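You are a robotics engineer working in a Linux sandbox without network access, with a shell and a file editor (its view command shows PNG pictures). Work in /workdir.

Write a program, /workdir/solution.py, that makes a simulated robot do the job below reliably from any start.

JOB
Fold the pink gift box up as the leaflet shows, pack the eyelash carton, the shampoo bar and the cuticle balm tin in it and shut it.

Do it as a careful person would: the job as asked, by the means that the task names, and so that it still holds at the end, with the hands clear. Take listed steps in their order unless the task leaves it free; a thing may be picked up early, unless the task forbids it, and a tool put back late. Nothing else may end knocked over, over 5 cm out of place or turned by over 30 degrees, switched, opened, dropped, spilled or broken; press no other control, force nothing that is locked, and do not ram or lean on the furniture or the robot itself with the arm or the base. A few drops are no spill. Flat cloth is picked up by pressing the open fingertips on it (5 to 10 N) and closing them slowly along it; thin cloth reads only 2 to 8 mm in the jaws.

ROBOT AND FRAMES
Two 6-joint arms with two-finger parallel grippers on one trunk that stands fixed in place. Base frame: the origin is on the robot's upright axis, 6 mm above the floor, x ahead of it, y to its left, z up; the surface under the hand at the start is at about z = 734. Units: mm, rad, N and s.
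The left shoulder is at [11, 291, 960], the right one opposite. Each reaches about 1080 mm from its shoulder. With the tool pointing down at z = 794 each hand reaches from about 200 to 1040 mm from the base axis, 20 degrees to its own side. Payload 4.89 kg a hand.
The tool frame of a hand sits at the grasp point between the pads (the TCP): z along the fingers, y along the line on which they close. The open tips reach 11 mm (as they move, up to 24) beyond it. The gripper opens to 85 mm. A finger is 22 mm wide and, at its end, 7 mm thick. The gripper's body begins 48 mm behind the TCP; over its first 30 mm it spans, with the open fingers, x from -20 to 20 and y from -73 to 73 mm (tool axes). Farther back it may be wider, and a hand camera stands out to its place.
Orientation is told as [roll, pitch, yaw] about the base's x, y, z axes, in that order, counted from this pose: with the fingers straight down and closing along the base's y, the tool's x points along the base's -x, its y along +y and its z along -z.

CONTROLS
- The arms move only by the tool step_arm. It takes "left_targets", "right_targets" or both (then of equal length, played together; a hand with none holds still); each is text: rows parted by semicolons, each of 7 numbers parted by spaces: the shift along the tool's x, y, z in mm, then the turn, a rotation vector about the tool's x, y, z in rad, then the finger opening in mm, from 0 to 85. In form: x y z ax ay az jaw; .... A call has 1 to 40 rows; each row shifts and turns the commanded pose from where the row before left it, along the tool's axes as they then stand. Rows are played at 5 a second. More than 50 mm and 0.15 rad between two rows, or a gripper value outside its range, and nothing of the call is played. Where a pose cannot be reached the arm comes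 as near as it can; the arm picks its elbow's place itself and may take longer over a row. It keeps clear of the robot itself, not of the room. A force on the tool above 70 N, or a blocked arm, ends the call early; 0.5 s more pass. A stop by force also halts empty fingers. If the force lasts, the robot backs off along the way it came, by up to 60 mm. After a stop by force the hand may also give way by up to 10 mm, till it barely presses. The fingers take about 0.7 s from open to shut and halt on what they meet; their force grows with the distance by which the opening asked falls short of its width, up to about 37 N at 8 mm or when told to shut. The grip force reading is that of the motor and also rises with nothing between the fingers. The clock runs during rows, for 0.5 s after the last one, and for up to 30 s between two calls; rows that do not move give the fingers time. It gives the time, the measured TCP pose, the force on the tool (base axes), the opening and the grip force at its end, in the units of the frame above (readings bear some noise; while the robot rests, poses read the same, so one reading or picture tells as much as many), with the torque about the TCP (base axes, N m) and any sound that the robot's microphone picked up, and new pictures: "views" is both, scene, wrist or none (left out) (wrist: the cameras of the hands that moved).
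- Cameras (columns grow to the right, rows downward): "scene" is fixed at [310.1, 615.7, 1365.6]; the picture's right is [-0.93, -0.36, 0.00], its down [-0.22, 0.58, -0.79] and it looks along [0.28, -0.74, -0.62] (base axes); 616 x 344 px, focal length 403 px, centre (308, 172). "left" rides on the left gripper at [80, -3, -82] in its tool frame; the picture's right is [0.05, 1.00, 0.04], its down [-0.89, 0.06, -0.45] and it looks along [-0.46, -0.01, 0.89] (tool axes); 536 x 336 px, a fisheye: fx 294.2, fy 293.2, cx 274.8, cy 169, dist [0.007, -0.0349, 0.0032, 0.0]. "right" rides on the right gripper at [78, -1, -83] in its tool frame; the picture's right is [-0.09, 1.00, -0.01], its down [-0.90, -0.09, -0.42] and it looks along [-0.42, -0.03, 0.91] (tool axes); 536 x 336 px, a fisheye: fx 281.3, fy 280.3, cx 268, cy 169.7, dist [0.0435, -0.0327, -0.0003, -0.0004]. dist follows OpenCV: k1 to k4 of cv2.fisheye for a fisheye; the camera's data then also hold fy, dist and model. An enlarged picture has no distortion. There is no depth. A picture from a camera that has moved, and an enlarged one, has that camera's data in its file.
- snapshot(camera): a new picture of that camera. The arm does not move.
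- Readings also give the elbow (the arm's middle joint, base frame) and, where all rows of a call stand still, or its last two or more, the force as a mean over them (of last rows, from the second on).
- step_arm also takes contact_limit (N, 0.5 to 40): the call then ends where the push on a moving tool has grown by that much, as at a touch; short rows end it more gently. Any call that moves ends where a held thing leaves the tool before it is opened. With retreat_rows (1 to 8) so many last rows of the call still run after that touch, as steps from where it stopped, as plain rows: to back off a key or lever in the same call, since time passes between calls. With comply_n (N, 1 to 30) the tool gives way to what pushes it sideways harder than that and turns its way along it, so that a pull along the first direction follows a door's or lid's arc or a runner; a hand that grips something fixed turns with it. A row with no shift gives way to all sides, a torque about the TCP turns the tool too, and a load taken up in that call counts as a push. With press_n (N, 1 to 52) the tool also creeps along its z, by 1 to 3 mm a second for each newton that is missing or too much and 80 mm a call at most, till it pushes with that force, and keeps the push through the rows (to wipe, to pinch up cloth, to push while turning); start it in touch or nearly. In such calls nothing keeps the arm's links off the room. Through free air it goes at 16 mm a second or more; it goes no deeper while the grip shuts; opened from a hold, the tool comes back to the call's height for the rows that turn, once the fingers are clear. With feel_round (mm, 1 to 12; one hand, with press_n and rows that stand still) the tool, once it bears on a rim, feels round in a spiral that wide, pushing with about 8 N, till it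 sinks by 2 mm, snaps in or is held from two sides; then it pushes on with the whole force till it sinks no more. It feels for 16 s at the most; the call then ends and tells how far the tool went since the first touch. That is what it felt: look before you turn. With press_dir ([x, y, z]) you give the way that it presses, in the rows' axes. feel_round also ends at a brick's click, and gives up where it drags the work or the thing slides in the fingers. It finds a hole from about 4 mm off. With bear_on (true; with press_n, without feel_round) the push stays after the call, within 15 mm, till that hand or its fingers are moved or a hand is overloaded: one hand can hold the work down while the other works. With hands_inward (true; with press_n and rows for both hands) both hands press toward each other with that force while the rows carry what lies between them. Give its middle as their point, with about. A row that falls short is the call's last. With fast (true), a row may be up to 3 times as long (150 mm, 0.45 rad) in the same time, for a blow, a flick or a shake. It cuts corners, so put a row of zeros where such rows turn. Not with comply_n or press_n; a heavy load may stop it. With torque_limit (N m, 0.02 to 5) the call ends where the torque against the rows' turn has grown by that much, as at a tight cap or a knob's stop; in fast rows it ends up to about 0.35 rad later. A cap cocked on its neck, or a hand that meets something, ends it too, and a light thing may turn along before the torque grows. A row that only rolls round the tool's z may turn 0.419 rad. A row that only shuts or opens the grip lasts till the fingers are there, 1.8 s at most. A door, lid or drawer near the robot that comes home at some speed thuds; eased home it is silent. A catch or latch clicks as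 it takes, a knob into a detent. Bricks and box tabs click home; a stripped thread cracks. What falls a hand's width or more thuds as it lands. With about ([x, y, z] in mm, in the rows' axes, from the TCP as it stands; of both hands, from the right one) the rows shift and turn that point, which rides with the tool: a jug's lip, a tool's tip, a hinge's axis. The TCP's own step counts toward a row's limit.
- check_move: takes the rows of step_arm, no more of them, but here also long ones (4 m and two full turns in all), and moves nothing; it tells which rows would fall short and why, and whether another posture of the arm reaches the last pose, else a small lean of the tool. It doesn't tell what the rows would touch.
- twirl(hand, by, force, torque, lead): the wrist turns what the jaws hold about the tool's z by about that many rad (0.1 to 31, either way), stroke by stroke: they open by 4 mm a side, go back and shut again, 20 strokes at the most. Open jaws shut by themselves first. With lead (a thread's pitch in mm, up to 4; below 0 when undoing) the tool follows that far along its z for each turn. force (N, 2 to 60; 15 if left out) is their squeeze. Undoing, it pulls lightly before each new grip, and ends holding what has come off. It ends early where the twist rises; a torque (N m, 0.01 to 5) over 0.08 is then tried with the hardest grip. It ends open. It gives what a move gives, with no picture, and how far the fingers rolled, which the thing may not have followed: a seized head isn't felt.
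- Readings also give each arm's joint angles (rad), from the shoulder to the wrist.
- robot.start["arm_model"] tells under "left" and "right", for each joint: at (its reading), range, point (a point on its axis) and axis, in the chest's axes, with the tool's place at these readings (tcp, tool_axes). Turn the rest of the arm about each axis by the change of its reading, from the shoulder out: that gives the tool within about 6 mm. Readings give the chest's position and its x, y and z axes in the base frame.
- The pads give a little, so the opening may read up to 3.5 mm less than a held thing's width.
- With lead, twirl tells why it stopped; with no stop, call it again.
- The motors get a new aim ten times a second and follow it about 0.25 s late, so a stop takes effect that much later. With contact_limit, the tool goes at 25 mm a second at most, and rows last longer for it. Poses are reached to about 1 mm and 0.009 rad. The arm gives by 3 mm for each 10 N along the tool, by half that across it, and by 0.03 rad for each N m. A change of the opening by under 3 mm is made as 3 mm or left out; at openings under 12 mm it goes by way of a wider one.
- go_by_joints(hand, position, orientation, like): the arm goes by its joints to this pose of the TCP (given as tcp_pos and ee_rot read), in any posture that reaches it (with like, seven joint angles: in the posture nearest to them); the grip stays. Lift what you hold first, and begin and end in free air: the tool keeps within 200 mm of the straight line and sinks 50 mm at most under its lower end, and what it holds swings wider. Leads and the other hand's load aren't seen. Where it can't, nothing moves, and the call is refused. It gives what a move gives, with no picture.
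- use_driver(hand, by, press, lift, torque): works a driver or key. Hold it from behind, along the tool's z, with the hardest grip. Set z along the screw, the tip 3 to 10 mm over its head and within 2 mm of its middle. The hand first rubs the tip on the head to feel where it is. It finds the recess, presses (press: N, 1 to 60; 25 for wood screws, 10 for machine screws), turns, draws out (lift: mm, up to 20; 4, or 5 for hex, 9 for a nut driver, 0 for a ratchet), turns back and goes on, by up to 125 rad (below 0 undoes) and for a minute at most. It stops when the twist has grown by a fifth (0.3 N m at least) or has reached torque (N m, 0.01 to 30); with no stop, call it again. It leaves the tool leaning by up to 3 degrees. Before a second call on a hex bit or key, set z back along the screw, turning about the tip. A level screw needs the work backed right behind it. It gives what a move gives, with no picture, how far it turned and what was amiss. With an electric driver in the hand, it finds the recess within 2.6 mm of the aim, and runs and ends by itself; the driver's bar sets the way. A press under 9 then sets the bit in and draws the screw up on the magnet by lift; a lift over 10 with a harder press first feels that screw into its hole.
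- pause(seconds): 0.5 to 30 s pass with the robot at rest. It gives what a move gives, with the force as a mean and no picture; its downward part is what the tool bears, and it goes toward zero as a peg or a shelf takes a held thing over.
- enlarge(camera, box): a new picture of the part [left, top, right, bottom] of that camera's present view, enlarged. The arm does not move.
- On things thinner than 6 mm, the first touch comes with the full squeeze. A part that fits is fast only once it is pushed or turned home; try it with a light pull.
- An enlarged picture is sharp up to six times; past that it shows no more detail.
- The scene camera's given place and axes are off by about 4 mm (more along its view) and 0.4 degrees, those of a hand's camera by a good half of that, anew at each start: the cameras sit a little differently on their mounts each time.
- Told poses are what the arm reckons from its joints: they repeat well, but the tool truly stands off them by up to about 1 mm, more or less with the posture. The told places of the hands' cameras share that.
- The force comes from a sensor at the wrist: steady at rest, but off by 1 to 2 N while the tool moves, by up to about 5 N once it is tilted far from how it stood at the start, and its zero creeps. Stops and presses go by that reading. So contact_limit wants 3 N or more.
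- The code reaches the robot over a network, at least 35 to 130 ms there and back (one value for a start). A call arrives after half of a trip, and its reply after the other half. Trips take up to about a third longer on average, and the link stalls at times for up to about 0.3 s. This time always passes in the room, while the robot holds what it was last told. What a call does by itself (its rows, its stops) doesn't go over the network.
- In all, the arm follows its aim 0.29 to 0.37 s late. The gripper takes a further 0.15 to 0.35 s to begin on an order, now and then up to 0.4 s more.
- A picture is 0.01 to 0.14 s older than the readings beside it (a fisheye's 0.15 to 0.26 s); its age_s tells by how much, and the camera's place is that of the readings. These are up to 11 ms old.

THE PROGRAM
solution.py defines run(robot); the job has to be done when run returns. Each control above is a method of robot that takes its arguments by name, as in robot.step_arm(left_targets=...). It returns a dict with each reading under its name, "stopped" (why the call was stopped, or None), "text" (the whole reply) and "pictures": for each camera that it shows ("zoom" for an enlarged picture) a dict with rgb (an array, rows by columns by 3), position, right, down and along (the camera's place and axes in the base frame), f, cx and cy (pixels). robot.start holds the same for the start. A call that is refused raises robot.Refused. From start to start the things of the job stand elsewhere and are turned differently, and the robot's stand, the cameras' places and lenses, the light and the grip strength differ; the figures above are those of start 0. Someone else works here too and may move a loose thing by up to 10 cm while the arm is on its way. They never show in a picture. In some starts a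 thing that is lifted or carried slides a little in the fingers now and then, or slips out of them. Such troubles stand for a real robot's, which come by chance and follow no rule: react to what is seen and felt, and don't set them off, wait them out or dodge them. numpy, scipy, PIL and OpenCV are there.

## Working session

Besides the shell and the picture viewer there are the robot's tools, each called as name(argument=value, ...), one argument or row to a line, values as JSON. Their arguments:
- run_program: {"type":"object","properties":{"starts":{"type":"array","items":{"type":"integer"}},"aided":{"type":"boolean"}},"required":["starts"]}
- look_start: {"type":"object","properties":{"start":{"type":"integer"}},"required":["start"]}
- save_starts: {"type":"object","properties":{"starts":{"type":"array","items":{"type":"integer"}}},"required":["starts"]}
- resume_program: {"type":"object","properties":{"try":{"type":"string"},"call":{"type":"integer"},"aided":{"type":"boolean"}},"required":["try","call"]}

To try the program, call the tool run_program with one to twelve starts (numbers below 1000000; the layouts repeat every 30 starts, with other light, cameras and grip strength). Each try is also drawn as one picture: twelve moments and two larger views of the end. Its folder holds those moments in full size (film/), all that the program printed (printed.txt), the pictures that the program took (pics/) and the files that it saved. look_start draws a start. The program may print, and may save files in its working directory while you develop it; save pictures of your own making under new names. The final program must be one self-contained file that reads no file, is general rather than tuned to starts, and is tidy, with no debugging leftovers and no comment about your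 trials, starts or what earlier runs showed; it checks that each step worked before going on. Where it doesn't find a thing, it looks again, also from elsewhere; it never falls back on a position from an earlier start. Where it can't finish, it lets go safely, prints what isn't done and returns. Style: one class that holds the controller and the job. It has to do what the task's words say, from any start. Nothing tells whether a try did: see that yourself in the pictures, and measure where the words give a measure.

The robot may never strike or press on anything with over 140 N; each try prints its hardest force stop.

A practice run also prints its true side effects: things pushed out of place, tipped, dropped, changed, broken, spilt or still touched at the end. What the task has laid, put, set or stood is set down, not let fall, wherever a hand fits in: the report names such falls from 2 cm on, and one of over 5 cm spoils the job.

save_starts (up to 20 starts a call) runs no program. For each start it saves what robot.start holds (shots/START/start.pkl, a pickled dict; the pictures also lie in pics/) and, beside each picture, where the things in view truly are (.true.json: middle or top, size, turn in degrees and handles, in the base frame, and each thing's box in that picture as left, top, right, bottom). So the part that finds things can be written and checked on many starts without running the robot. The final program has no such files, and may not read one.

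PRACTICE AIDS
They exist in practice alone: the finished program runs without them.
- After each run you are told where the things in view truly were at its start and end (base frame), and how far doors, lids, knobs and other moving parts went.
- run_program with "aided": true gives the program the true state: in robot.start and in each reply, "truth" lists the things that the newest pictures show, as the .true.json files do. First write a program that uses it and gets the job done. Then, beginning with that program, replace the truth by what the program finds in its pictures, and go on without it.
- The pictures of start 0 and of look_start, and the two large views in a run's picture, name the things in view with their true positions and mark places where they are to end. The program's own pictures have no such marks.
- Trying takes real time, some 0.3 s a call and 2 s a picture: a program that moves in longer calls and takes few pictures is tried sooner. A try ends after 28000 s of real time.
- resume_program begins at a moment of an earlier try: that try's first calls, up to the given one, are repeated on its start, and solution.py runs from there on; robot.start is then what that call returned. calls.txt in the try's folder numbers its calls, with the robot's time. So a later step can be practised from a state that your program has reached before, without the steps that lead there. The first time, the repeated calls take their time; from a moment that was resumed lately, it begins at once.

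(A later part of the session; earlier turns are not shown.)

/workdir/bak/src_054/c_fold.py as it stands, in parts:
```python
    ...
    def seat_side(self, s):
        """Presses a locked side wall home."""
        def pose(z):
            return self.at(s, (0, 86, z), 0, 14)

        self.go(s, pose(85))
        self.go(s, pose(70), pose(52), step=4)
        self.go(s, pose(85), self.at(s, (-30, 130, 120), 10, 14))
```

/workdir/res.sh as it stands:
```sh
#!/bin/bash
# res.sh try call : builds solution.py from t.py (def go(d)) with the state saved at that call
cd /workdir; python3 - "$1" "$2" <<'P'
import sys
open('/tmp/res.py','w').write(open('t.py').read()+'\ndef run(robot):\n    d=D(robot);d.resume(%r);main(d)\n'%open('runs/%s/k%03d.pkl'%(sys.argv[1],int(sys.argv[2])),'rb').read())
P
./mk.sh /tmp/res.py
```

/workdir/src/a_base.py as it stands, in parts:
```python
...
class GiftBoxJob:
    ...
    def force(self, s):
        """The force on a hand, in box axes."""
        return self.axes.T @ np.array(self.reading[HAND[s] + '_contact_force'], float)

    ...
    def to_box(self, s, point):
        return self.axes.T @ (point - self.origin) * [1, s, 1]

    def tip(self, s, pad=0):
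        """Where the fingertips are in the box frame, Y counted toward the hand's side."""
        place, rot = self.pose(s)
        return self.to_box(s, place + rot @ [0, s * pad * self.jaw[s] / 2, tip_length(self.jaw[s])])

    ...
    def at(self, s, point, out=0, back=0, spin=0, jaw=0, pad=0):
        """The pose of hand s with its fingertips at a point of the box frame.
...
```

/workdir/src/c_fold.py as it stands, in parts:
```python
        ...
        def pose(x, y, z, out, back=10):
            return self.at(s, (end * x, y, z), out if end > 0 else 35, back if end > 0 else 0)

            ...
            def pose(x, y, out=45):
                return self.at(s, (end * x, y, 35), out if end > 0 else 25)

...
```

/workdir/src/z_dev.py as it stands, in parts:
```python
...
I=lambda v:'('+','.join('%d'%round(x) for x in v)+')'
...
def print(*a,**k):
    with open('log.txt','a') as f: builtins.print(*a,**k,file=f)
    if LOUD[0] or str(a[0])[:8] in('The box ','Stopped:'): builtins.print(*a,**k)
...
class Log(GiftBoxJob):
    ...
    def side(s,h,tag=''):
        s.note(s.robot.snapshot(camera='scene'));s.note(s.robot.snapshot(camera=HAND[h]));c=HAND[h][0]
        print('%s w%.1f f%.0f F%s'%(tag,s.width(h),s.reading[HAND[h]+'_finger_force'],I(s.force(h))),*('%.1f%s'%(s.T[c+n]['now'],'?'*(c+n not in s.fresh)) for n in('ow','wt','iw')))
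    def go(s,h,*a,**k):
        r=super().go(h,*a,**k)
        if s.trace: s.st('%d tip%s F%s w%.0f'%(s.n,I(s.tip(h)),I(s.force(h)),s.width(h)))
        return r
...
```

```bash
cd /workdir && cat src/c_fold.py && cat src/f_job.py
```

```text
    # ---- folding ----

    def feel_table(self, s, pose_at, pad):
        """The height to aim at for the fingertip to bear lightly on the table under pose_at(z)."""
        self.go(s, pose_at(10))
        self.zero[s] = self.force(s)
        self.go(s, pose_at(-8), step=2, contact_limit=4)
        return self.tip(s, pad)[2] - 2

    def bear_on_edge(self, s, pose_at, outward, past, push):
        """Sets a pad against a flap's edge; gives how far past it pose_at(past) has to aim."""
        self.go(s, pose_at(-4), pose_at(past), step=3)
        for _ in range(3):
            missing = push - (self.force(s) - self.zero[s]) @ outward
            if missing < 1:
                break
            past += min(missing / 1.5, 3)
            self.go(s, pose_at(past))
        return past

    def lift_back_wall(self, s):
        """Rubs the lid up off the table by a wing's edge, then pulls the back wall up by it."""
        def edge(past, z, a=0):
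            radius = 93.3 - past
            point = 113 + radius * cos(a), 97 - 0.15 * past, z + radius * sin(a)
            return self.at(s, point, 0, 0.8 * a - 5, -73, 50, 1)

        def fork(a, away=0):
            radius = np.interp(a, [0, 30, 60], [143, 135, 130]) + away
            return self.at(s, (54 + radius * cos(a), 100, max(6, radius * sin(a))), 8,
                           np.interp(a, [20, 60], [-8, -20]), -80, 85, 1)

        self.go(s, self.at(s, (130, 130, 130), 0, 5, -73, 50), edge(-10, 40))
        table = self.feel_table(s, lambda z: edge(-10, z), 1)
        past = self.bear_on_edge(s, lambda past: edge(past, table), [1, 0, 0], 7, 10.5)
        self.go(s, *(edge(past, table, a) for a in [*range(1, 10), *range(10, 51, 2)]))
        self.go(s, edge(-12, table, 50), fork(20, 28), fork(0, 16), step=20)
        self.go(s, *map(fork, range(0, 126, 5)), step=12)
        self.go(s, fork(110, 5), fork(100, 45), self.at(s, (60, 200, 180), 8, -5, -80, 85, 1), step=20)

    def crease_back_wall(self, s):
        """Bends the wall far over and waits, so that it springs back to upright."""
        def push(a):
            return self.at(s, (59 + 50 * cos(a), 35, 5 + 50 * sin(a)), 30, -10, -90)

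        self.go(s, self.at(s, (60, 210, 130), 10, 10, -90), self.at(s, (165, 170, 70), 10, 0, -90),
                self.at(s, (165, 35, 50), 30, -10, -90))
        self.go(s, *map(push, range(80, 141, 10)), push(152), step=12)
        self.wait(6)
        self.go(s, *map(push, range(130, 79, -10)), self.at(s, (140, 35, 60), 30, -10, -90), step=15)
        self.go(s, self.at(s, (140, 200, 110), 15, 0, -90))
        self.stand_aside(s)

    def raise_back_wall(self, s):
        if self.known[BACK] < 50:
            self.lift_back_wall(s)
        self.crease_back_wall(s)

    def lift_front_wall(self, s):
        def edge(past, z, a=0):
            return self.at(s, (-54 - 58.4 * cos(a) - 1.4 * sin(a) + past, 25, z + 58.4 * sin(a)), 0, 5, -90, 50, -1)

        self.go(s, self.at(s, (-110, 100, 150), 0, 5, -90, 50), edge(-10, 60))
        table = self.feel_table(s, lambda z: edge(-10, z), -1)
        past = self.bear_on_edge(s, lambda past: edge(past, table), [-1, 0, 0], 10, 14)
        self.go(s, *(edge(past, table, a) for a in [*range(1, 20), *range(20, 50, 2)]))
        self.go(s, edge(-12, 45), edge(-12, 80), step=15)

    def crease_front_wall(self, s):
        def push(a):
            return self.at(s, (-65 - 48 * cos(a), 55, 2 + 48 * sin(a)), 25)

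        self.go(s, self.at(s, (-135, 55, 80), 25), self.at(s, (-135, 55, 7), 25), step=20)
        self.go(s, *map(push, range(10, 141, 10)), push(153), step=10)
        self.wait(6)
        self.go(s, *map(push, range(120, 49, -10)), self.at(s, (-110, 55, 40), 25), self.at(s, (-110, 100, 110), 25))

    def fold_ear(self, s, end):
        """Folds an ear in, far enough for it to spring back to square."""
        def pose(x, y, z, out, back=10):
            return self.at(s, (end * x, y, z), out if end > 0 else 35, back if end > 0 else 0)

        def round_ear(radius, angle, z, out):
            return pose(55 - radius * sin(angle), 90 + radius * cos(angle), z, out)

        behind = min(self.known['ear', s, end], -14) - 32
        self.go(s, pose(10, 175, 60, 35), round_ear(85, -23, 25, 35), round_ear(80, behind / 2 - 8, 24, 36),
                round_ear(72, behind + 12, 21, 41), round_ear(49, behind, 18, 48))
        self.go(s, round_ear(43, behind / 2 - 8, 18, 50), pose(66, 127, 18, 51), pose(48, 124, 18, 51),
                pose(33, 113, 16, 51), pose(25, 96, 14, 45), pose(24, 58, 14, 45, 15), step=8)
        self.wait(6)
        self.go(s, pose(24, 110, 14, 45), pose(10, 160, 30, 35), step=15)

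    def nudge_walls(self, s):
        """Pushes the back and front walls upright: only then does a side wall close over their ears."""
        for end in (1, -1):
            def pose(x, y, out=45):
                return self.at(s, (end * x, y, 35), out if end > 0 else 25)

            self.go(s, pose(10, 175, 30), pose(88, 170, 30), pose(88, 75))
            self.go(s, pose(65.5, 75), pose(80, 75), step=5)
            self.go(s, pose(88, 75), pose(88, 170, 30))

    def lift_side_edge(self, s):
        def edge(past, z, a=0):
            return self.at(s, (0, 159.2 + (57.8 - past) * cos(a), z + (57.8 - past) * sin(a)), 5, 0, 0, 50, 1)

        self.go(s, edge(-10, 50))
        table = self.feel_table(s, lambda z: edge(-10, z), 1)
        past = self.bear_on_edge(s, lambda past: edge(past, table), [0, s, 0], 7, 11)
        self.go(s, *(edge(past, table, a) for a in [*range(1, 10), *range(10, 52, 2)]))
        self.go(s, edge(-15, 55), step=15)

    def raise_side(self, s):
        def fork(a, away=0):
            radius = np.interp(a, [0, 30, 60], [118, 111, 106]) + away
            return self.at(s, (0, 93.2 + radius * cos(a), max(4, radius * sin(a))), 20, min(0.4 * a, 18), 0, 50, 1)

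        if self.known['outer', s] + self.known['inner', s] < 10:
            self.lift_side_edge(s)
        self.go(s, fork(20, 30), fork(0, 18), step=20)
        self.go(s, *map(fork, range(0, 106, 5)), step=10)
        self.go(s, *map(fork, range(100, 49, -10)), fork(50, 50), step=20)

    def crease_side(self, s):
        """Bends the inner wall over the ears; the fingertip slides away from the top, so both creases there bend."""
        def pose(y, z, out=0):
            return self.at(s, (0, y, z), out, 14)

        self.go(s, pose(205, 140, 15), pose(215, 100, 20), pose(200, 60, 28))
        self.go(s, pose(160, 62, 28), pose(130, 75, 22), pose(110, 80, 15), pose(90, 80, 10), step=8)
        self.go(s, pose(76, 77, 8), pose(66, 68, 6), pose(59, 54, 4), pose(56, 41), pose(56, 31), step=5)
        self.wait(3)
        self.go(s, pose(55, 55, 4), pose(58, 75, 8), pose(80, 120, 15), step=8)
        self.go(s, pose(170, 130, 20))

    def lock_side(self, s):
        """The outer finger sets the side wall upright, the inner one rolls it in.

        Leaning the shut jaws out lifts the tabs over the floor; leaning them in draws the tabs into their slots.
        """
        def outer(y, z, out, jaw):
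            return self.at(s, (0, y, z), out, 14, 0, jaw, 1)

        def inner(y, z, out=0):
            return self.at(s, (0, y, z), out, 14, 0, (98 - y) / cos(out), -1)

        def pinch(jaw, out=0):
            return self.at(s, (0, 95.5 - self.width(s) / 2, 20), out, 14, 0, jaw)

        self.go(s, outer(205, 120, 20, 45), outer(195, 20, 28, 45))
        self.go(s, outer(140, 22, 42, 45), outer(126, 37, 45, 45), outer(112, 46, 43, 52), outer(96, 49, 37, 60),
                step=6)
        self.go(s, inner(45, 72, 30), inner(43, 54, 20), inner(51, 34, 8), inner(64, 24), inner(73, 22), step=5)
        for jaw in (21, 16, 10, 0):
            self.go(s, pinch(jaw))
        for out in (8, 12, 15):
            if self.width(s) > 12:
                self.go(s, pinch(0, out / 2), pinch(0, out))
                self.go(s, pinch(0, out / 2), pinch(0))
        self.go(s, pinch(0, -4), pinch(0, -8))
        self.go(s, pinch(30, -8))
        self.go(s, self.at(s, (0, 90, 25), 0, 14, 0, 30), self.at(s, (0, 90, 85), 0, 14, 0, 30), step=15)
        self.go(s, self.at(s, (-30, 130, 120), 10, 14, 0, 30))

    def seat_side(self, s):
        """Presses a locked side wall home."""
        def pose(z):
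            return self.at(s, (0, 86, z), 0, 14)

        self.go(s, self.at(s, (-30, 165, 140), 10, 14), pose(85))
        self.go(s, pose(70), pose(49), step=4)
        self.go(s, pose(85), self.at(s, (-30, 130, 120), 10, 14))

    # ---- the job ----

    def nearer_hand(self, x, y):
        return min(HAND, key=lambda s: np.linalg.norm(self.to_base(s, (x, y, 0)) - self.shoulder(s)))

    def swap(self, s, hold, *where):
        """Hand s takes over the holding of the box."""
        self.holding = s, hold, where
        self.keep_hold()

    def holds(self, s):
        return s in self.pinned and self.force(s)[2] > 10

    def keep_hold(self):
        """Takes hold anew if the box is not held, and sees with the other hand that it has stayed in place."""
        s, hold, where = self.holding
        for _ in range(4):
            if not self.holds(s):
                self.stand_aside(s)
                self.stand_aside(-s)
                hold(s, *where)
                self.inspect(-s)
        if not self.holds(s):
            raise RuntimeError('the box could not be held down')

    def fold(self, s, move, expected, least):
        """Makes a move till the panels that it folds are seen to stand at `least` degrees, all told."""
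        for _ in range(3):
            self.keep_hold()
            move(s)
            self.inspect(s, expected)
            if sum(self.known[panel] for panel, angle in expected.items() if angle > 0) >= least:
                return
        raise RuntimeError('the card did not stay folded')

    def fold_end_walls(self):
        s = self.nearer_hand(210, 130)
        if np.linalg.norm(self.to_base(-s, (-190, 170, 200)) - self.shoulder(s)) < 300:
            s = -s
        self.swap(-s, self.hold_floor, -35, 60, 30, 35, -15)
        self.fold(s, self.raise_back_wall, {BACK: 82, 'lid': 10, ('ear', 1, 1): -12, ('ear', -1, 1): -12}, 78)
        self.make_room()
        s = self.nearer_hand(-150, 0)
        self.pinned.clear()
        self.swap(-s, self.hold_by_back_wall)
        self.fold(s, self.lift_front_wall, {FRONT: 20}, 10)
        self.fold(s, self.crease_front_wall, {FRONT: 87, ('ear', 1, -1): -18, ('ear', -1, -1): -18}, 75)

    def fold_ears(self):
        first = self.nearer_hand(-150, 0)
        for s in (first, -first):
            self.swap(-s, self.hold_floor)
            ears = [('ear', s, 1), ('ear', s, -1)]
            for _ in range(3):
                self.keep_hold()
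                for _, _, end in ears:
                    self.fold_ear(s, end)
                self.known.update(dict.fromkeys(ears, EAR_BENT_BACK))
                self.inspect(s, *({ear: 88} for ear in ears))
                ears = [ear for ear in ears if self.known[ear] < 65]
                if not ears:
                    break
            else:
                raise RuntimeError('an ear did not stay folded')

    def close_side(self, s):
        """Rolls a raised side wall in till it stands by itself and both its tabs have clicked home."""
        self.fold(s, self.crease_side, {('outer', s): 45, ('top', s): 52, ('inner', s): 27}, 90)
        square = dict.fromkeys([('outer', s), ('top', s), ('inner', s)], 90)
        self.clicks = 0
        for _ in range(3):
            self.keep_hold()
            self.lock_side(s)
            self.inspect(s, square)
            if self.known['outer', s] < 75:
                self.clicks = 0
                self.nudge_walls(s)
                continue
            self.seat_side(s)
            if self.clicks >= 2:
                break
        if self.known['outer', s] < 75:
            raise RuntimeError('a side wall did not lock')
        self.known.update({**square, ('ear', s, 1): 90, ('ear', s, -1): 90})

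    def fold_side_walls(self):
        """Raises both side walls, then rolls both in."""
        lead = self.nearer_hand(210, 130)
        for s, hold in ((-lead, self.hold_floor), (lead, self.hold_by_raised_side)):
            self.swap(-s, hold)
            self.free_flap_end(s)
            if s == lead:
                self.nudge_walls(s)
            self.fold(s, self.raise_side, {('outer', s): 44, ('inner', s): 15}, 42)
        self.close_side(lead)
        self.nudge_lid(lead)
        self.swap(lead, self.hold_floor)
        self.close_side(-lead)

    def fold_lid_flaps(self):
        last = self.nearer_hand(210, 130)
        self.pinned.clear()
        for s in (-last, last):
            self.swap(-s, self.hold_rim)
            self.fold(s, self.fold_wing, {('wing', s): 93}, 82)
        s = self.nearer_hand(80, 0)
        self.swap(-s, self.hold_rim)
        self.fold(s, self.crease_tuck, {'lid': -26, 'tuck': 55}, 40)

    def pack_goods(self):
        self.pinned.clear()
        self.swap(1, self.hold_rim, 95)
        self.pack(-1, CARTON, 0, 0, CARD, spin=-90, lean=0)
        self.pack(-1, BAR, -7, 25, CARD + CARTON['height'], spin=0)
        self.pack(-1, TIN, 0, -24, CARD + CARTON['height'], spin=-55)

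    def shut_box(self):
        s = self.nearer_hand(80, 0)
        self.pinned.clear()
        self.swap(-s, self.hold_rim)
        self.fold(s, self.shut_lid, {'lid': 90, 'tuck': 90}, 165)
        self.stand_aside(-s)

    def run(self):
        steps = {'finding the box': self.find_blank,
                 'folding up the back and front walls': self.fold_end_walls,
                 'folding the ears in': self.fold_ears,
                 'locking the side walls': self.fold_side_walls,
                 "folding the lid's wings and tuck flap": self.fold_lid_flaps,
                 'packing the goods': self.pack_goods,
                 'shutting the box': self.shut_box}
        for number, step in enumerate(steps.values()):
            try:
                step()
            except (RuntimeError, self.robot.Refused) as reason:
                print(f'Stopped: {reason}. Not done: {"; ".join(list(steps)[number:])}.')
                break
        else:
            print('The box is folded, packed and shut.')
        for s in sorted(HAND, key=lambda hand: hand in self.pinned):
            self.set_down(s)
            self.stand_aside(s)
```

```bash
cd /workdir && cat src/a_base.py
```

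```text
"""Folds the pink gift box, packs the three goods in it and shuts it.

The box frame has its origin on the table under the middle of the box floor, X toward
the lid, Y to the left and Z up. A hand, or a side of the box, is +1 (left) or -1 (right);
an end of the box is +1 (back) or -1 (front). Lengths are in mm and angles in degrees.
"""
import re

import cv2
import numpy as np
from scipy.optimize import least_squares
from scipy.spatial.transform import Rotation

HAND = {1: 'left', -1: 'right'}
DOWN = np.diag([-1.0, 1.0, -1.0])
MOUNTS = [('mount', s, k) for s in HAND for k in range(6)]
BACK, FRONT = ('wall', 1), ('wall', -1)
TABLE_HEIGHT = 734
CARD = 2.8
EAR_BENT_BACK = -80
LID_CREASE = np.array([55, 0, 60.4])


def sin(angle):
    return np.sin(np.radians(angle))


def cos(angle):
    return np.cos(np.radians(angle))


def bearing(x, y):
    return np.degrees(np.arctan2(y, x))


def wrapped(angle, period=360):
    return (angle + period / 2) % period - period / 2


def unit(vector):
    return vector / np.linalg.norm(vector, axis=-1, keepdims=True)


def turn(axis, angle):
    return Rotation.from_euler(axis, angle, degrees=True).as_matrix()


def tip_length(jaw):
    """How far the fingertips reach beyond the TCP at this opening."""
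    return 24 + 57.15 * (np.sqrt(1 - (sin(-5.9) + jaw / 114.3) ** 2) - cos(5.9))


def blank_panels():
    """The flat blank: {panel: (parent, a point of its crease, the crease's axis, convex outline)}."""
    def whole(half):
        return half + [(x, -y) for x, y in half[::-1]]

    panels = {'floor': (None, (0, 0), (0, 0), whole([(-54, 93.2), (54, 93.2)]))}
    for end in (1, -1):
        panels['wall', end] = ('floor', (54 * end, 0), (0, -end), whole([(54 * end, 90), (112.7 * end, 90)]))
    panels['lid'] = (('wall', 1), (113, 0), (0, -1), whole([(113, 82), (217.6, 82)]))
    panels['tuck'] = ('lid', (217.6, 0), (0, -1), whole([(217.6, 77), (252, 77), (264.5, 71.5), (270.7, 58)]))
    for s in HAND:
        def flap(parent, y, outline, end=1):
            return parent, (0, s * y), (s, 0), np.array(outline) * [end, s]

        for end in (1, -1):
            panels['ear', s, end] = flap(('wall', end), 90,
                                         [(57, 90), (57, 136), (61, 139.5), (95, 139.5), (109, 115), (110, 90)], end)
        panels['outer', s] = flap('floor', 93.2, [(-55.5, 93.2), (55.5, 93.2), (55.5, 152.3), (-55.5, 152.3)])
        panels['top', s] = flap(('outer', s), 152.3, [(-51.5, 152.3), (51.5, 152.3), (51.5, 159.2), (-51.5, 159.2)])
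        panels['inner', s] = flap(('top', s), 159.2, [(-51.5, 159.2), (51.5, 159.2), (48.5, 217), (-48.5, 217)])
        for end in (1, -1):
            panels['tab', s, end] = flap(('inner', s), 217, [(19, 217), (38, 217), (37, 220), (20, 220)], end)
        panels['wing', s] = flap('lid', 82, [(116, 82), (119, 93), (125, 104), (135, 114), (147, 123), (161, 132),
                                             (194, 132), (211.5, 82)])
    return panels


PANELS = blank_panels()


def panel_edges():
    """The panels' sides as half planes, and points along them: (panel, x, y, outward x, outward y, is a cut edge)."""
    sides, points = np.zeros((len(PANELS), 8, 3)), []
    for index, (panel, (_, _, _, outline)) in enumerate(PANELS.items()):
        corners = np.array(outline, float)
        creases = [(np.array(point), np.abs(axis[::-1])) for key, (parent, point, axis, _) in PANELS.items()
                   if parent and panel in (key, parent) and key[0] != 'tab']
        for side, (a, b) in enumerate(zip(corners, np.roll(corners, -1, axis=0))):
            outward = unit((b - a)[::-1] * [1, -1])
            outward *= np.sign(outward @ (a - corners.mean(axis=0)))
            sides[index, side] = [*outward, -outward @ a]
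            cut = all(abs((a - point) @ across) + abs((b - point) @ across) > 1 for point, across in creases)
            count, bulge = round(np.linalg.norm(b - a) / 7), outward * (0.6 if cut else 1.9)
            points += [(index, *a + (b - a) * (k + 0.5) / count + bulge, *outward, cut) for k in range(count)]
    return sides, np.array(points)


SIDES, EDGES = panel_edges()


def panel_frames(state):
    """For each panel, the turn and the shift that take it from the flat blank into the base frame."""
    folds = Rotation.from_rotvec([np.radians(state[panel]) * np.array([*axis, 0])
                                  for panel, (_, _, axis, _) in PANELS.items()]).as_matrix()
    frames = {None: (turn('z', state['yaw']), place_of(state) + [0, 0, CARD / 2])}
    for fold, (panel, (parent, point, _, _)) in zip(folds, PANELS.items()):
        rot, shift = frames[parent]
        frames[panel] = rot @ fold, shift + (rot - rot @ fold)[:, :2] @ point
    return [np.array([frames[panel][part] for panel in PANELS]) for part in (0, 1)]


def box_outline(state, eye, in_sight=False):
    """Points round the card's faces that are turned to the eye; with `in_sight`, also the
    directions along and out of the outline there, and which of the points show as an edge."""
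    rots, shifts = panel_frames(state)
    owner = EDGES[:, 0].astype(int)
    eyes = np.einsum('pji,pj->pi', rots, eye - shifts)
    flat = np.c_[EDGES[:, 1:3], np.sign(eyes[owner, 2]) * CARD / 2]
    points = np.einsum('nij,nj->ni', rots[owner], flat) + shifts[owner]
    if not in_sight:
        return points

    def card_met(ends):
        rays = (ends - eye) @ rots
        share = -eyes[:, 2:] / (rays[..., 2] + 1e-9)
        met = eyes[:, None] + rays * share[..., None] + [0, 0, 1]
        return np.where((SIDES @ met.transpose(0, 2, 1)).max(axis=1) < 1, share, np.inf).min(axis=0)

    outward = np.einsum('nij,nj->ni', rots[owner, :, :2], EDGES[:, 3:5])
    along, sight = np.cross(rots[owner, :, 2], outward), unit(points - eye)
    aside = unit(np.cross(along, sight))
    aside *= np.sign(np.sum(aside * outward, axis=1, keepdims=True))
    shows_its_cut = EDGES[:, 5] * np.sum(outward * sight, axis=1) < -0.4
    return points, along, aside, (card_met(points) > 1) & (shows_its_cut | np.isinf(card_met(points + 2.5 * aside)))


def place_of(state):
    return np.array([state['x'], state['y'], state['z']])


def camera(state, picture):
    """The place and the axes of a picture's camera, put right by what is known of its mount."""
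    axes = np.array([picture['right'], picture['down'], picture['along']], float).T
    mount = np.array([state.get(('mount', picture.get('hand'), k), 0.0) for k in range(6)])
    return picture['position'] + axes @ mount[:3], axes @ cv2.Rodrigues(mount[3:] / 500)[0]


def project(state, picture, points):
    eye, axes = camera(state, picture)
    seen = (points - eye) @ axes
    flat = seen[..., :2] / np.maximum(seen[..., 2:], 1)
    if 'dist' in picture:
        radius = np.linalg.norm(flat, axis=-1, keepdims=True) + 1e-9
        angle = np.arctan(radius)
        flat = flat * angle * np.polyval([*picture['dist'][::-1], 1], angle ** 2) / radius
    return flat * [picture['f'], picture.get('fy', picture['f'])] + [picture['cx'], picture['cy']]


def sample(image, pixels, outside=0.0):
    return cv2.remap(image, np.clip(pixels, -9, 9999).astype(np.float32), None, cv2.INTER_LINEAR,
                     borderValue=(outside,) * 3)


def pinkness(rgb):
    return rgb @ np.float32([0.35, -1, 0.65]) / (rgb.mean(axis=-1) + 25)


def pink_edges(_, rgb):
    """How steeply the pink ends, along strips of colours (strip, side by side, outward, rgb)."""
    return -np.gradient(pinkness(rgb.mean(axis=1)), axis=1) / 0.012


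def find_edges(state, picture, reach):
    """Looks for an outline within `reach` pixels: gives the points' numbers, their normals, how far
    out along these the edges lie, and how many points should have shown."""
    points, along, aside, shown = state['outline'](state, camera(state, picture)[0], True)
    pixels = project(state, picture, points)
    shown &= np.all((pixels > 4) & (pixels < np.array(picture['rgb'].shape[1::-1]) - 5), axis=1)
    numbers = np.flatnonzero(shown)
    if not len(numbers):
        return numbers, np.zeros((0, 2)), np.zeros(0), 0
    crowded = np.linalg.norm(pixels[numbers, None] - pixels[numbers], axis=2) < 4
    numbers = numbers[~np.tril(crowded, -2).any(axis=1)]
    pixels = pixels[numbers]
    tangent = unit(project(state, picture, (points + along)[numbers]) - pixels)
    normal = tangent[:, ::-1] * [1, -1]
    normal *= np.sign(np.sum(normal * (project(state, picture, (points + aside)[numbers]) - pixels), axis=1))[:, None]
    steps = np.arange(-reach - 2, reach + 3)
    strips = (pixels[:, None, None] + tangent[:, None, None] * np.array([-2, 0, 2])[:, None, None]
              + normal[:, None, None] * steps[:, None])
    colours = sample(picture['smooth'], strips.reshape(len(numbers), -1, 2))
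    profile = state['contrast'](state, colours.reshape(len(numbers), 3, -1, 3))
    before, here, after = profile[:, 1:-3], profile[:, 2:-2], profile[:, 3:-1]
    peaks = np.where((here > 1) & (here >= before) & (here > after), here / (1 + (steps[2:-2] / reach) ** 2), 0)
    found = np.flatnonzero(peaks.max(axis=1) > 0)
    best = found, peaks[found].argmax(axis=1)
    offset = best[1] - reach + (after - before)[best] / (2 * (2 * here - before - after)[best])
    return numbers[found], normal[found], np.sum(pixels * normal, axis=1)[found] + offset, len(numbers)


def agreement(state, pictures):
    """How many points of an outline lie on an edge in the pictures, and how many should."""
    edges = [find_edges(state, picture, 2) for picture in pictures]
    return np.array([(len(numbers), due) for numbers, _, _, due in edges]).sum(axis=0)


def is_seen(state, pictures, share=0.5):
    hits, due = agreement(state, pictures)
    return hits > max(share * due, 20)


def fit(state, pictures, spread, reaches):
    """The state whose outline lies best on the pictures' edges; `spread` tells how far each value may be off."""
    def moved(steps):
        return {**state, **{key: state[key] + step * spread[key] for key, step in zip(spread, steps)}}

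    def misses(steps):
        trial, parts = moved(steps), [2 * steps]
        for picture, (numbers, normal, distance, _) in zip(pictures, edges):
            pixels = project(trial, picture, state['outline'](trial, camera(trial, picture)[0])[numbers])
            miss = np.sum(pixels * normal, axis=1) - distance
            parts.append(np.sign(miss) * reach / 4 * np.sqrt(np.log1p((4 * miss / reach) ** 2)))
        return np.concatenate(parts)

    steps = np.zeros(len(spread))
    for reach in reaches:
        edges = [find_edges(moved(steps), picture, reach) for picture in pictures]
        steps = least_squares(misses, steps, method='lm', ftol=1e-3).x
    return moved(steps)


def search(state, pictures, span, swing, step):
    """The box's likeliest place within `span` and `swing`: pink just inside its outline, none just outside."""
    line = np.arange(-span, span + 1, step)
    shifts = np.stack(np.meshgrid(line, line, 0), axis=-1).reshape(-1, 1, 3)
    yaws = state['yaw'] + np.arange(-swing, swing + 1, step / 3)
    scores = np.zeros((len(yaws), len(shifts)))
    for picture in pictures:
        pink = cv2.GaussianBlur(pinkness(picture['smooth']), (0, 0), 1.5)
        for score, yaw in zip(scores, yaws):
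            points, _, aside, shown = box_outline({**state, 'yaw': yaw}, camera(state, picture)[0], True)
            probes = [(points + way * step * aside)[shown][::3] + shifts for way in (-0.7, 0.7)]
            inside, outside = (sample(pink, project(state, picture, probe), np.nan) for probe in probes)
            score += np.nansum(np.clip((inside - outside) / 0.04, -1, 1), axis=1)
    yaw, shift = np.unravel_index(scores.argmax(), scores.shape)
    return {**state, 'x': state['x'] + shifts[shift, 0, 0], 'y': state['y'] + shifts[shift, 0, 1], 'yaw': yaws[yaw]}


def teal(rgb):
    return (rgb[..., 1] - rgb[..., 0] - np.abs(rgb[..., 2] - rgb[..., 1]) / 2) / (rgb.mean(axis=-1) + 25) / 0.35


def dark(rgb):
    return -np.log(rgb.mean(axis=-1) + 25)


BAR = dict(name='shampoo bar', round=False, length=70, width=48, height=19, bevel=0.7,
           colour=teal, likeness=0.9, likeness_in_box=1.3, room=7, squeeze=8)
TIN = dict(name='cuticle balm tin', round=True, length=49, width=49, height=17, bevel=2.2,
           colour=None, likeness=0.4, likeness_in_box=0.55, room=20, squeeze=8)
CARTON = dict(name='eyelash carton', round=False, length=96, width=46, height=16, bevel=0.6,
              colour=dark, likeness=0.75, likeness_in_box=0.95, room=8, squeeze=3.3)
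ITEM_SPREAD = {'x': 5, 'y': 5, 'z': 3, 'heading': 8, 'length': 5, 'width': 3, 'height': 1.5}


def item_edges(item, rgb):
    """As pink_edges, for one of the goods."""
    slope = -np.gradient((item['colour'] or dark)(rgb.mean(axis=1)), axis=1)
    return slope / 0.04 if item['colour'] else np.abs(slope) / 0.015


def item_outline(item, eye, in_sight=False):
    """As box_outline, for a block or a round tin that lies flat."""
    if item['round']:
        outward = np.c_[cos(np.arange(40) * 9), sin(np.arange(40) * 9), np.zeros(40)]
        points = outward * item['width'] / 2
    else:
        outward = np.repeat([[1, 0, 0], [0, 1, 0], [-1, 0, 0], [0, -1, 0]], 10, axis=0)
        points = outward + outward[:, [1, 0, 2]] * np.tile(np.linspace(-0.8, 0.8, 10), 4)[:, None]
        points = points * [item['length'] / 2, item['width'] / 2, 0]
    rot = turn('z', item['heading'])
    points, outward = (points - item['bevel'] * outward) @ rot.T + place_of(item), outward @ rot.T
    points[np.sum(outward * (points - eye), axis=1) > 0, 2] += item['height']
    return (points, np.cross([0, 0, 1], outward), outward, np.ones(40, bool)) if in_sight else points


def edge_directions(image, faint):
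    """The direction of the edges in an image, whatever their sign and strength, as two channels."""
    down, right = np.gradient(image)
    return np.dstack([right ** 2 - down ** 2, 2 * right * down]) / (right ** 2 + down ** 2 + faint ** 2)[..., None]


def spot(item, pictures, span):
    """Where within `span` the pictures, laid on the plane of an item's top, are most like it; and how much."""
    line = np.arange(-span - 76, span + 77, 2.0)
    plane = np.dstack(np.meshgrid(line, line, item['height'])) + place_of(item)
    evidence = 0
    for picture in pictures:
        top = sample(picture['smooth'], project(item, picture, plane), np.nan)
        colour = np.gradient(item['colour'](top) if item['colour'] else np.zeros(top.shape[:2]))
        steps = np.dstack(colour) / (np.hypot(*colour)[..., None] + 0.15)
        evidence = evidence + np.nan_to_num(np.dstack([edge_directions(dark(top), 0.02), steps])) / len(pictures)
    best, found = -np.inf, item
    grid = np.dstack(np.meshgrid(line[:77] + span, line[:77] + span))
    for heading in [0] if item['round'] else range(0, 180, 9):
        if item['round']:
            beyond = np.linalg.norm(grid, axis=2) - item['width'] / 2 + 2
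        else:
            beyond = (np.abs(grid @ turn('z', heading)[:2, :2]) - [item['length'] / 2, item['width'] / 2]).max(axis=2)
        band = np.exp(-(beyond / 4) ** 2)[..., None]
        model = np.dstack([edge_directions(beyond, 0.1), *np.gradient(-beyond)]) * band / band.sum()
        _, score, _, (x, y) = cv2.minMaxLoc(cv2.matchTemplate(np.float32(evidence), np.float32(model), cv2.TM_CCORR))
        if score > best:
            best = score
            found = {**item, 'x': item['x'] + 2 * x - span, 'y': item['y'] + 2 * y - span, 'heading': heading}
    return found, best


class GiftBoxJob:
    def __init__(self, robot):
        self.robot = robot
        self.reading = dict(robot.start)
        self.aim = {s: self.pose(s) for s in HAND}
        self.jaw = {s: float(np.clip(self.width(s), 0, 85)) for s in HAND}
        self.zero = {s: np.zeros(3) for s in HAND}
        self.holding = None
        self.pinned = {}
        self.way_out = {}
        self.known = dict.fromkeys([*PANELS, *MOUNTS, 'x', 'y', 'z', 'yaw'], 0.0)
        self.known.update(outline=box_outline, contrast=pink_edges)
        self.hints = []
        self.stopped_at = None
        self.clicks = 0

    @property
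    def origin(self):
        return place_of(self.known)

    @property
    def axes(self):
        return turn('z', self.known['yaw'])

    # ---- readings and poses ----

    def note(self, reply):
        self.reading.update(reply)
        self.clicks += ''.join(re.findall(r'heard:.*', reply.get('text', ''))).count('click')
        return reply

    def pose(self, s):
        rot = Rotation.from_euler('xyz', self.reading[HAND[s] + '_ee_rot']).as_matrix()
        return np.array(self.reading[HAND[s] + '_tcp_pos'], float), rot @ DOWN

    def width(self, s):
        return self.reading[HAND[s] + '_gripper_width']

    def force(self, s):
        """The force on a hand, in box axes."""
        return self.axes.T @ np.array(self.reading[HAND[s] + '_contact_force'], float)

    def to_base(self, s, point):
        """A point of the box frame, its Y counted toward side s, in the base frame."""
        return self.origin + self.axes @ (np.array(point, float) * [1, s, 1])

    def to_box(self, s, point):
        return self.axes.T @ (point - self.origin) * [1, s, 1]

    def tip(self, s, pad=0):
        """Where the fingertips are in the box frame, Y counted toward the hand's side."""
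        place, rot = self.pose(s)
        return self.to_box(s, place + rot @ [0, s * pad * self.jaw[s] / 2, tip_length(self.jaw[s])])

    @staticmethod
    def shoulder(s):
        return np.array([60.0, 420.0 * s, 960.0])

    def from_shoulder(self, s, point):
        return np.linalg.norm((point - self.shoulder(s))[:2])

    def posture(self, s, place, rot):
        """For a pose: how much farther the arm could stretch, and how far its last joint is rolled."""
        wrist = place - 242 * rot[:, 2] - self.shoulder(s)
        swing = bearing(*wrist[:2]) + s * np.degrees(np.arcsin(min(1, 133 / np.hypot(*wrist[:2]))))
        across = np.array([-sin(swing), cos(swing), 0])
        link = unit(np.cross(rot[:, 2], across))
        spare = 817 - np.linalg.norm(wrist - 100 * link + 133 * s * across)
        return spare, bearing(link @ -rot[:, 0], link @ rot[:, 1])

    def reachable(self, s, point, rot, jaw=0, pad=0):
        """The pose with the fingertips at a point, leaned and rolled no more than the arm needs."""
        offset = np.array([0, s * pad * jaw / 2, tip_length(jaw)])
        for _ in range(70):
            spare, roll = self.posture(s, point - rot @ offset, rot)
            if spare < 8:
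                axis = unit(np.cross((self.shoulder(s) - point + 266 * rot[:, 2]) * [1, 1, 0], rot[:, 2]))
                rot = Rotation.from_rotvec(axis * np.radians(0.5)).as_matrix() @ rot
            elif abs(roll) > 171:
                rot = rot @ turn('z', -np.sign(roll))
            else:
                break
        return point - rot @ offset, rot, jaw

    def at(self, s, point, out=0, back=0, spin=0, jaw=0, pad=0):
        """The pose of hand s with its fingertips at a point of the box frame.

        Y and the angles are mirrored for the right hand. The wrist leans `out` to the hand's own
        side and `back` to the front of the box. At `spin` 0 the hand's camera is at the front, at
        -90 on the outside. `pad` (+1, -1) puts the edge of one pad at the point.
        """
        rot = self.axes @ turn('x', -s * out) @ turn('y', -back) @ turn('z', s * spin) @ DOWN
        return self.reachable(s, self.to_base(s, point), rot, jaw, pad)

    def shifted(self, s, shift, jaw=None):
        """The aim of a hand, shifted in the box frame (Y toward the hand's side)."""
        place, rot = self.aim[s]
        jaw = self.jaw[s] if jaw is None else jaw
        return self.reachable(s, place + rot[:, 2] * tip_length(jaw) + self.to_base(s, shift) - self.origin, rot, jaw)

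    # ---- motion ----

    def wait(self, seconds):
        self.note(self.robot.pause(seconds=seconds))

    def go(self, s, *poses, step=35, tries=4, **options):
        """Moves a hand through (place, rot, jaw) poses; tells whether it got to the last one.

        A call that ends because card slid off the fingers, or a row fell short, is taken up again.
        """
        self.pinned.pop(s, None)
        rows, (was, was_rot) = [], self.aim[s]
        for place, rot, jaw in poses:
            twist = Rotation.from_matrix(was_rot.T @ rot).as_rotvec()
            count = int(np.ceil(max(1, np.linalg.norm(place - was) / step, np.linalg.norm(twist) / 0.14) - 1e-6))
            for share in np.arange(1, count + 1) / count:
                turned = was_rot @ Rotation.from_rotvec(twist * share).as_matrix()
                rows.append((was + (place - was) * share, turned, jaw))
            was, was_rot = place, rot
        for first in range(0, len(rows), 40):
            reply = self.play(s, rows[first:first + 40], **options)
            if reply['stopped'] and -s in self.pinned:
                self.play(-s, [self.pinned[-s]])
            if reply['stopped'] and 'left the tool' not in reply['stopped']:
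                return False
            if reply['stopped'] or 'short by' in reply['text']:
                row = re.search(r'row (\d+)', reply['stopped'] or reply['text'])
                rest = rows[min(first + (int(row.group(1)) if row else 40), len(rows) - 1):]
                return tries > 1 and self.go(s, *rest, step=step, tries=tries - 1, **options)
        return True

    def play(self, s, rows, **options):
        """One call of step_arm through poses that lie a row apart."""
        lines = []
        for place, rot, jaw in rows:
            was, was_rot = self.aim[s]
            numbers = [*was_rot.T @ (place - was), *Rotation.from_matrix(was_rot.T @ rot).as_rotvec(), jaw]
            lines.append(' '.join('%.5f' % number for number in numbers))
            self.aim[s], self.jaw[s] = (place, rot), jaw
        reply = self.note(self.robot.step_arm(**{HAND[s] + '_targets': ';'.join(lines)}, **options))
        if reply['stopped']:
            self.stopped_at = self.pose(s)[0]
            self.aim = {hand: self.pose(hand) for hand in HAND}
        elif 'short by' in reply['text']:
            self.aim[s] = self.pose(s)
        return reply

    def stand_aside(self, s):
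        """Lets go of the box and waits on the hand's own side of it, clear of the other arm's shoulder."""
        for y in range(200, 401, 20):
            if self.from_shoulder(-s, self.to_base(s, (-40, y, 0))) > 350:
                break
        self.go(s, *self.way_out.pop(s, []), self.at(s, (-40, y, 130), 25, 10, -45))

    def press(self, s, way, push):
        """Comes down along a way that ends 10 mm over the card, and keeps bearing on it."""
        self.go(s, *way)
        self.way_out[s] = way[::-1]
        free = self.force(s)[2]
        self.go(s, self.shifted(s, (0, 0, -18)), step=5)
        for _ in range(3):
            missing = push - (self.force(s)[2] - free)
            if missing < 3:
                break
            self.go(s, self.shifted(s, (0, 0, -min(missing / 2.6, 7))), step=5)
        self.pinned[s] = (*self.aim[s], self.jaw[s])

    def hold_floor(self, s, x=3, y=25, out=28, back=7, spin=-90, push=30):
        """Pins the box floor to the table with the shut fingers."""
        def pose(x, y, z):
            return self.at(s, (x, y, z), out, back, spin)

        touch = CARD + np.abs(pose(x, y, 0)[1][2, :2]) @ [11, 4.7]
        self.go(s, *self.way_out.pop(s, [])[:2])
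        self.press(s, [pose(min(x, -15), y + 35, 110), pose(x, y, 30), pose(x, y, touch + 10)], push)

    def hold_by_back_wall(self, s):
        """Pins the floor clear of the front wall's swing; the hand leans on the lid only once the box is fast."""
        self.hold_floor(s, 25, 3, 37, 24, 0, 36)
        place, rot = self.aim[s]
        self.go(s, self.at(s, self.to_box(s, place + rot[:, 2] * tip_length(0)) - [0, 0, 2], 37, 9))
        self.pinned[s] = (*self.aim[s], 0)

    def hold_by_raised_side(self, s):
        """Pins the floor with the hand's camera turned clear of the half-raised side wall."""
        self.hold_floor(s, 1, 19, 25, 10, -45)

    def hold_rim(self, s, y=99):
        """Holds the box down by the top of the hand's own side wall, by default clear of the lid's swing."""
        self.press(s, [self.at(s, (-15, *point), 26, 12, -90) for point in ((125, 110), (y, 85), (y, 70))], 24)

    def slide(self, way, toward=(1200, 0)):
        """Slides the box with the hand that holds it, by default toward a point far ahead between the arms."""
        s = self.holding[0]
        direction = unit(np.array([*toward[:2], self.known['z']]) - self.origin)
        self.go(s, self.shifted(s, self.to_box(s, self.origin + (way + 6) * direction)), step=4)
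        self.known['x'], self.known['y'], _ = self.origin + way * direction
        self.way_out[s] = [self.shifted(s, (-6, 0, 25)), self.shifted(s, (-22, 35, 115))]
        self.inspect(-s)

    def make_room(self):
        """Slides the box ahead till neither wrist is cramped by its shoulder."""
        way = max(least - self.from_shoulder(s, self.to_base(s, point))
                  for s in HAND for point, least in (((0, 0, 0), 470), ((-40, 345, 0), 295)))
        if way > 20:
            self.pinned.clear()
            self.swap(self.nearer_hand(0, 0), self.hold_floor)
            self.slide(min(way, 110))

    def feel_height(self, s, x, y):
        """The height at which the shut fingers, coming down at a place in the box frame, meet something."""
        def pose(z):
            return self.at(s, (x, y, z), spin=-45)

        self.go(s, pose(50), pose(35))
        self.go(s, pose(-8), step=3, contact_limit=4)
        height = self.tip(s)[2]
        self.go(s, pose(50))
        return height

    def free_flap_end(self, s):
        """Slides the box till a finger finds bare table to bear on beyond the end of the hand's own side flap."""
        for _ in range(3):
            self.stand_aside(s)
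            flap, *beyond = (self.feel_height(s, *place) for place in ((0, 200), (20, 245), (-20, 245)))
            if min(beyond) < flap - 6:
                self.slide(35)
            elif max(beyond) > flap - 1:
                self.slide(35, self.to_base(-s, (0, 100, 0)))
            else:
                return
            self.keep_hold()
```

```bash
cd /workdir && python3 - <<'P'
p='src/c_fold.py'
s=open(p).read()
s=s.replace("return self.at(s, (0, 86, z), 0, 14)","return self.at(s, (0, 87.5, z), 0, 14)")
s=s.replace("self.go(s, pose(70), pose(49), step=4)","self.go(s, pose(70), pose(52), step=4)")
open(p,'w').write(s)
P
diff src/c_fold.py bak/src_079/c_fold.py; sed -n 232,244p runs/079_start14/calls.txt | cut -c1-200; cat src/z_dev.py
```

```text
170c170
<             return self.at(s, (0, 87.5, z), 0, 14)
---
>             return self.at(s, (0, 86, z), 0, 14)
173c173
<         self.go(s, pose(70), pose(52), step=4)
---
>         self.go(s, pose(70), pose(49), step=4)
232 467.0 s pause
233 467.0 s enlarge
234 469.1 s step_arm
235 470.2 s pause
236 470.2 s enlarge
237 474.5 s step_arm
238 477.6 s step_arm
239 478.5 s step_arm
240 479.9 s step_arm
241 481.2 s step_arm
242 483.9 s step_arm
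243 485.7 s step_arm
244 487.6 s step_arm


import pickle
np.set_printoptions(suppress=True,precision=1,linewidth=220)
I=lambda v:'('+','.join('%d'%round(x) for x in v)+')'
KEY={'fw':('wall',-1),'bw':('wall',1),'l':'lid','tf':'tuck'}
for _c,_s in(('l',1),('r',-1)):
    KEY.update({_c+'fe':('ear',_s,-1),_c+'be':('ear',_s,1),_c+'ow':('outer',_s),_c+'wt':('top',_s),_c+'iw':('inner',_s),_c+'lw':('wing',_s)})
AB={v:k for k,v in KEY.items()}
_spot=spot
import builtins
LOUD=[False];LAST=[0];HEADS=set()
def print(*a,**k):
    with open('log.txt','a') as f: builtins.print(*a,**k,file=f)
    if LOUD[0] or str(a[0])[:8] in('The box ','Stopped:'): builtins.print(*a,**k)
def spot(item,pictures,span):
    r=LAST[0]=_spot(item,pictures,span);print('spot%d=%.2f'%(span,r[1]),end=' ');return r
class Log(GiftBoxJob):
    """prints truth beside the estimates and saves the pictures; changes nothing"""
    trace=False
    def __init__(s,robot):
        s.T={};s.n=0;s.fresh=set();s.old={};s.tag='blank';super().__init__(robot);s.n=-1;s.note(robot.start)
    def note(s,r):
        s.n+=1
        if r.get('truth'): s.fresh=set()
        for t in r.get('truth') or []:
            n=t['name'].replace('pink gift box ','')
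            if 'now' in t: n=''.join(w[0] for w in n.split())
            s.T[n]=t;s.fresh.add(n)
        if s.n and 'left_tcp_pos' in r:
            odd=[re.sub(r'the readings.*|the commanded.*','',l)[:130] for l in r['text'].split('\n') if (':' not in l[:28] or 'heard' in l) and 'allow a turn' not in l and 'picture' not in l and 'as much as was asked' not in l and l.strip()]
            for l in r['text'].split('\n'):
                hd=re.sub(r'[-\d.]+','',l)[:16]
                if hd not in HEADS: HEADS.add(hd);open('heads.txt','a').write('%d %s\n'%(s.n,l[:200]))
            if odd: print('\n  ![%d]'%s.n,re.sub(r'out of reach, approached.*?: row \d+ |the arm would |the readings.*|the commanded.*',r'',' + '.join(odd)),s.where())
        return super().note(r)
    def where(s):
        import sys
        f=sys._getframe(2)
        while f.f_code.co_name in('play','go','wait','note'): f=f.f_back
        return '@%s+%d'%(f.f_code.co_name,f.f_lineno-f.f_code.co_firstlineno)
    def picture(s,h):
        p=super().picture(h)
        pickle.dump(dict(p,smooth=None,rgb=cv2.imencode('.png',p['rgb'])[1],truth=dict(s.T),fresh=s.fresh,known={k:v for k,v in s.known.items() if not callable(v)},tag=s.tag),open('v%03d.pkl'%s.n,'wb'))
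        return p
    def changes(s):
        new={n:t['now'] for n,t in sorted(s.T.items()) if 'now' in t and abs(t['now']-s.old.get(n,0))>2.5};s.old.update(new)
        return new
    def st(s,tag=''):
        for c in ['scene']+[HAND[h] for h in HAND if h not in s.pinned][:1]: s.note(s.robot.snapshot(camera=c))
        d=s.to_box(1,np.array(s.T['pink gift box']['centre']))[:2]
        print('<%s %s%s>'%(tag,' '.join('%s=%.0f'%q for q in s.changes().items()),(' box'+I(d) if abs(d).max()>3 else '')))
    def side(s,h,tag=''):
        s.note(s.robot.snapshot(camera='scene'));s.note(s.robot.snapshot(camera=HAND[h]));c=HAND[h][0]
        print('%s w%.1f f%.0f F%s'%(tag,s.width(h),s.reading[HAND[h]+'_finger_force'],I(s.force(h))),*('%.1f%s'%(s.T[c+n]['now'],'?'*(c+n not in s.fresh)) for n in('ow','wt','iw')))
    def go(s,h,*a,**k):
        r=super().go(h,*a,**k)
        if s.trace: s.st('%d tip%s F%s w%.0f'%(s.n,I(s.tip(h)),I(s.force(h)),s.width(h)))
        return r
    def report(s,keys=()):
        ch=s.changes();b=s.T.get('pink gift box');k=s.known
        e=[k['x']-b['centre'][0],k['y']-b['centre'][1],wrapped(k['yaw']-b['yaw']-90)] if b else [0]
        names=[AB[a] for a in keys if s.known[a]>0 or a=='lid']
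        print('[%d]'%s.n,('ERR'+I(e)+' ')*(np.abs(e).max()>2).item()+' '.join(['%s=%.0f/%.0f'%(n,k[KEY[n]],s.T.get(n,{}).get('now',np.nan)) for n in names]+['%s/%.0f'%q for q in ch.items() if q[0] not in names]),end='\n' if keys else ' ')
        pickle.dump({a:{k:v for k,v in getattr(s,a).items() if not callable(v)} for a in('known','aim','jaw','pinned','way_out')}|{'hints':s.hints},open('k%03d.pkl'%s.n,'wb'))
    def find_blank(s):
        super().find_blank();s.report();print('z %.1f'%(s.known['z']+1.4-s.T['pink gift box']['centre'][2]) if s.T else '')
    def inspect(s,h,*steps):
        s.tag={k:v for st in steps for k,v in st.items()};super().inspect(h,*steps);s.report(s.tag)
    def look_at_box(s,h,az=(0,50)):
        if az!=(0,50): print('RELOOK',end=' ')
        return super().look_at_box(h,az)
    def slide(s,way,*a):
        print('SLIDE %.0f'%way,end=' ');o=s.origin;y=s.known['yaw'];super().slide(way,*a);print('moved',I(s.origin-o),'%.1f'%(s.known['yaw']-y))
    def tip(s,h,pad=0):
        import sys
        r=super().tip(h,pad)
        if sys._getframe(1).f_code.co_name in('feel_height','feel_table'): print('%s%.1f'%(sys._getframe(1).f_code.co_name[5:9],r[2]),end=' ')
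        return r
    def lock_side(s,h):
        super().lock_side(h);print('' if s.clicks==2 else 'NOLOCK ',end='')
    def find_item(s,h,kind):
        s.tag=kind['name'];print('\n'+s.tag[:7],end=' ');it=super().find_item(h,kind);t=s.T.get(s.tag)
        if not it: print('NOTFOUND',end=' ')
        elif t: print('[%d] err'%s.n,np.array([it['x']-t['centre'][0],it['y']-t['centre'][1],wrapped(it['heading']-t['yaw'],180)*(not it['round']),it['width']-t['size'][1]]),end=' ')
        return it
    def pick(s,h,item):
        r=super().pick(h,item);print('pick %s w%.1f f%.1f'%(r or 'FAILED',s.width(h)-item['width'],s.reading[HAND[h]+'_finger_force']),end=' ');return r
    def overhang(s,h,item):
        s.tag='held '+item['name'];o=super().overhang(h,item);t=s.T.get(item['name']);p,R=s.pose(h);tip=p+R[:,2]*tip_length(s.width(h))
        pickle.dump((p,R,s.width(h),{k:v for k,v in item.items() if not callable(v)}),open('h%03d.pkl'%s.n,'wb'))
        print('over%.0f'%o,t and '/%.0f,z%.0f'%((t['centre']-tip)@unit(R[:,0]*[-1,-1,0]),t['foot_top_z'][0]-tip[2]),end=' ');return o
    def let_go(s,h):
        print('\n   at',I(s.tip(h)),'F',I(s.force(h)),end=' ');super().let_go(h)
    def put(s,*a,**k):
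        r=super().put(*a,**k);print('' if r else 'PUTFAILED ',end='');return r
    def seen_in_box(s,h,item,*a):
        s.tag='in '+item['name'];r=super().seen_in_box(h,item,*a);t=s.T.get(item['name'])
        print('in' if r else 'NOTIN',I(s.to_box(1,place_of(LAST[0][0]))[:2]),t and (I(s.to_box(1,np.array(t['centre']))),int(wrapped(t['yaw']-s.known['yaw'],180)),t['tilt']),end=' ');return r
    def resume(s,blob):
        LOUD[0]=True
        for a,v in pickle.loads(blob).items():
            if a=='hints': s.hints=v
            else: getattr(s,a).update(v)
        s.note(s.robot.snapshot(camera='scene'));s.changes()
```

```bash
cd /workdir && diff src/c_fold.py bak/src_079/c_fold.py; cat > t.py <<'P'
D=Log
def main(self):
    s=1
    self.side(s,'before')
    def pose(z):
        return self.at(s, (0, 87.5, z), 0, 14)
    self.go(s, self.at(s, (-30, 165, 140), 10, 14), pose(85))
    print(self.go(s, pose(70), pose(52), step=4))
    print('tip',self.tip(s),'F',I(self.force(s)),'holder',self.tip(-s),I(self.force(-s)))
    self.side(s,'pressed')
    self.go(s, pose(85), self.at(s, (-30, 130, 120), 10, 14))
    self.side(s,'after');print('box',self.to_box(1,np.array(self.T['pink gift box']['centre'])),'clicks',self.clicks)
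P
./res.sh 079_start14 236
```

```text
170c170
<             return self.at(s, (0, 87.5, z), 0, 14)
---
>             return self.at(s, (0, 86, z), 0, 14)
173c173
<         self.go(s, pose(70), pose(52), step=4)
---
>         self.go(s, pose(70), pose(49), step=4)
```

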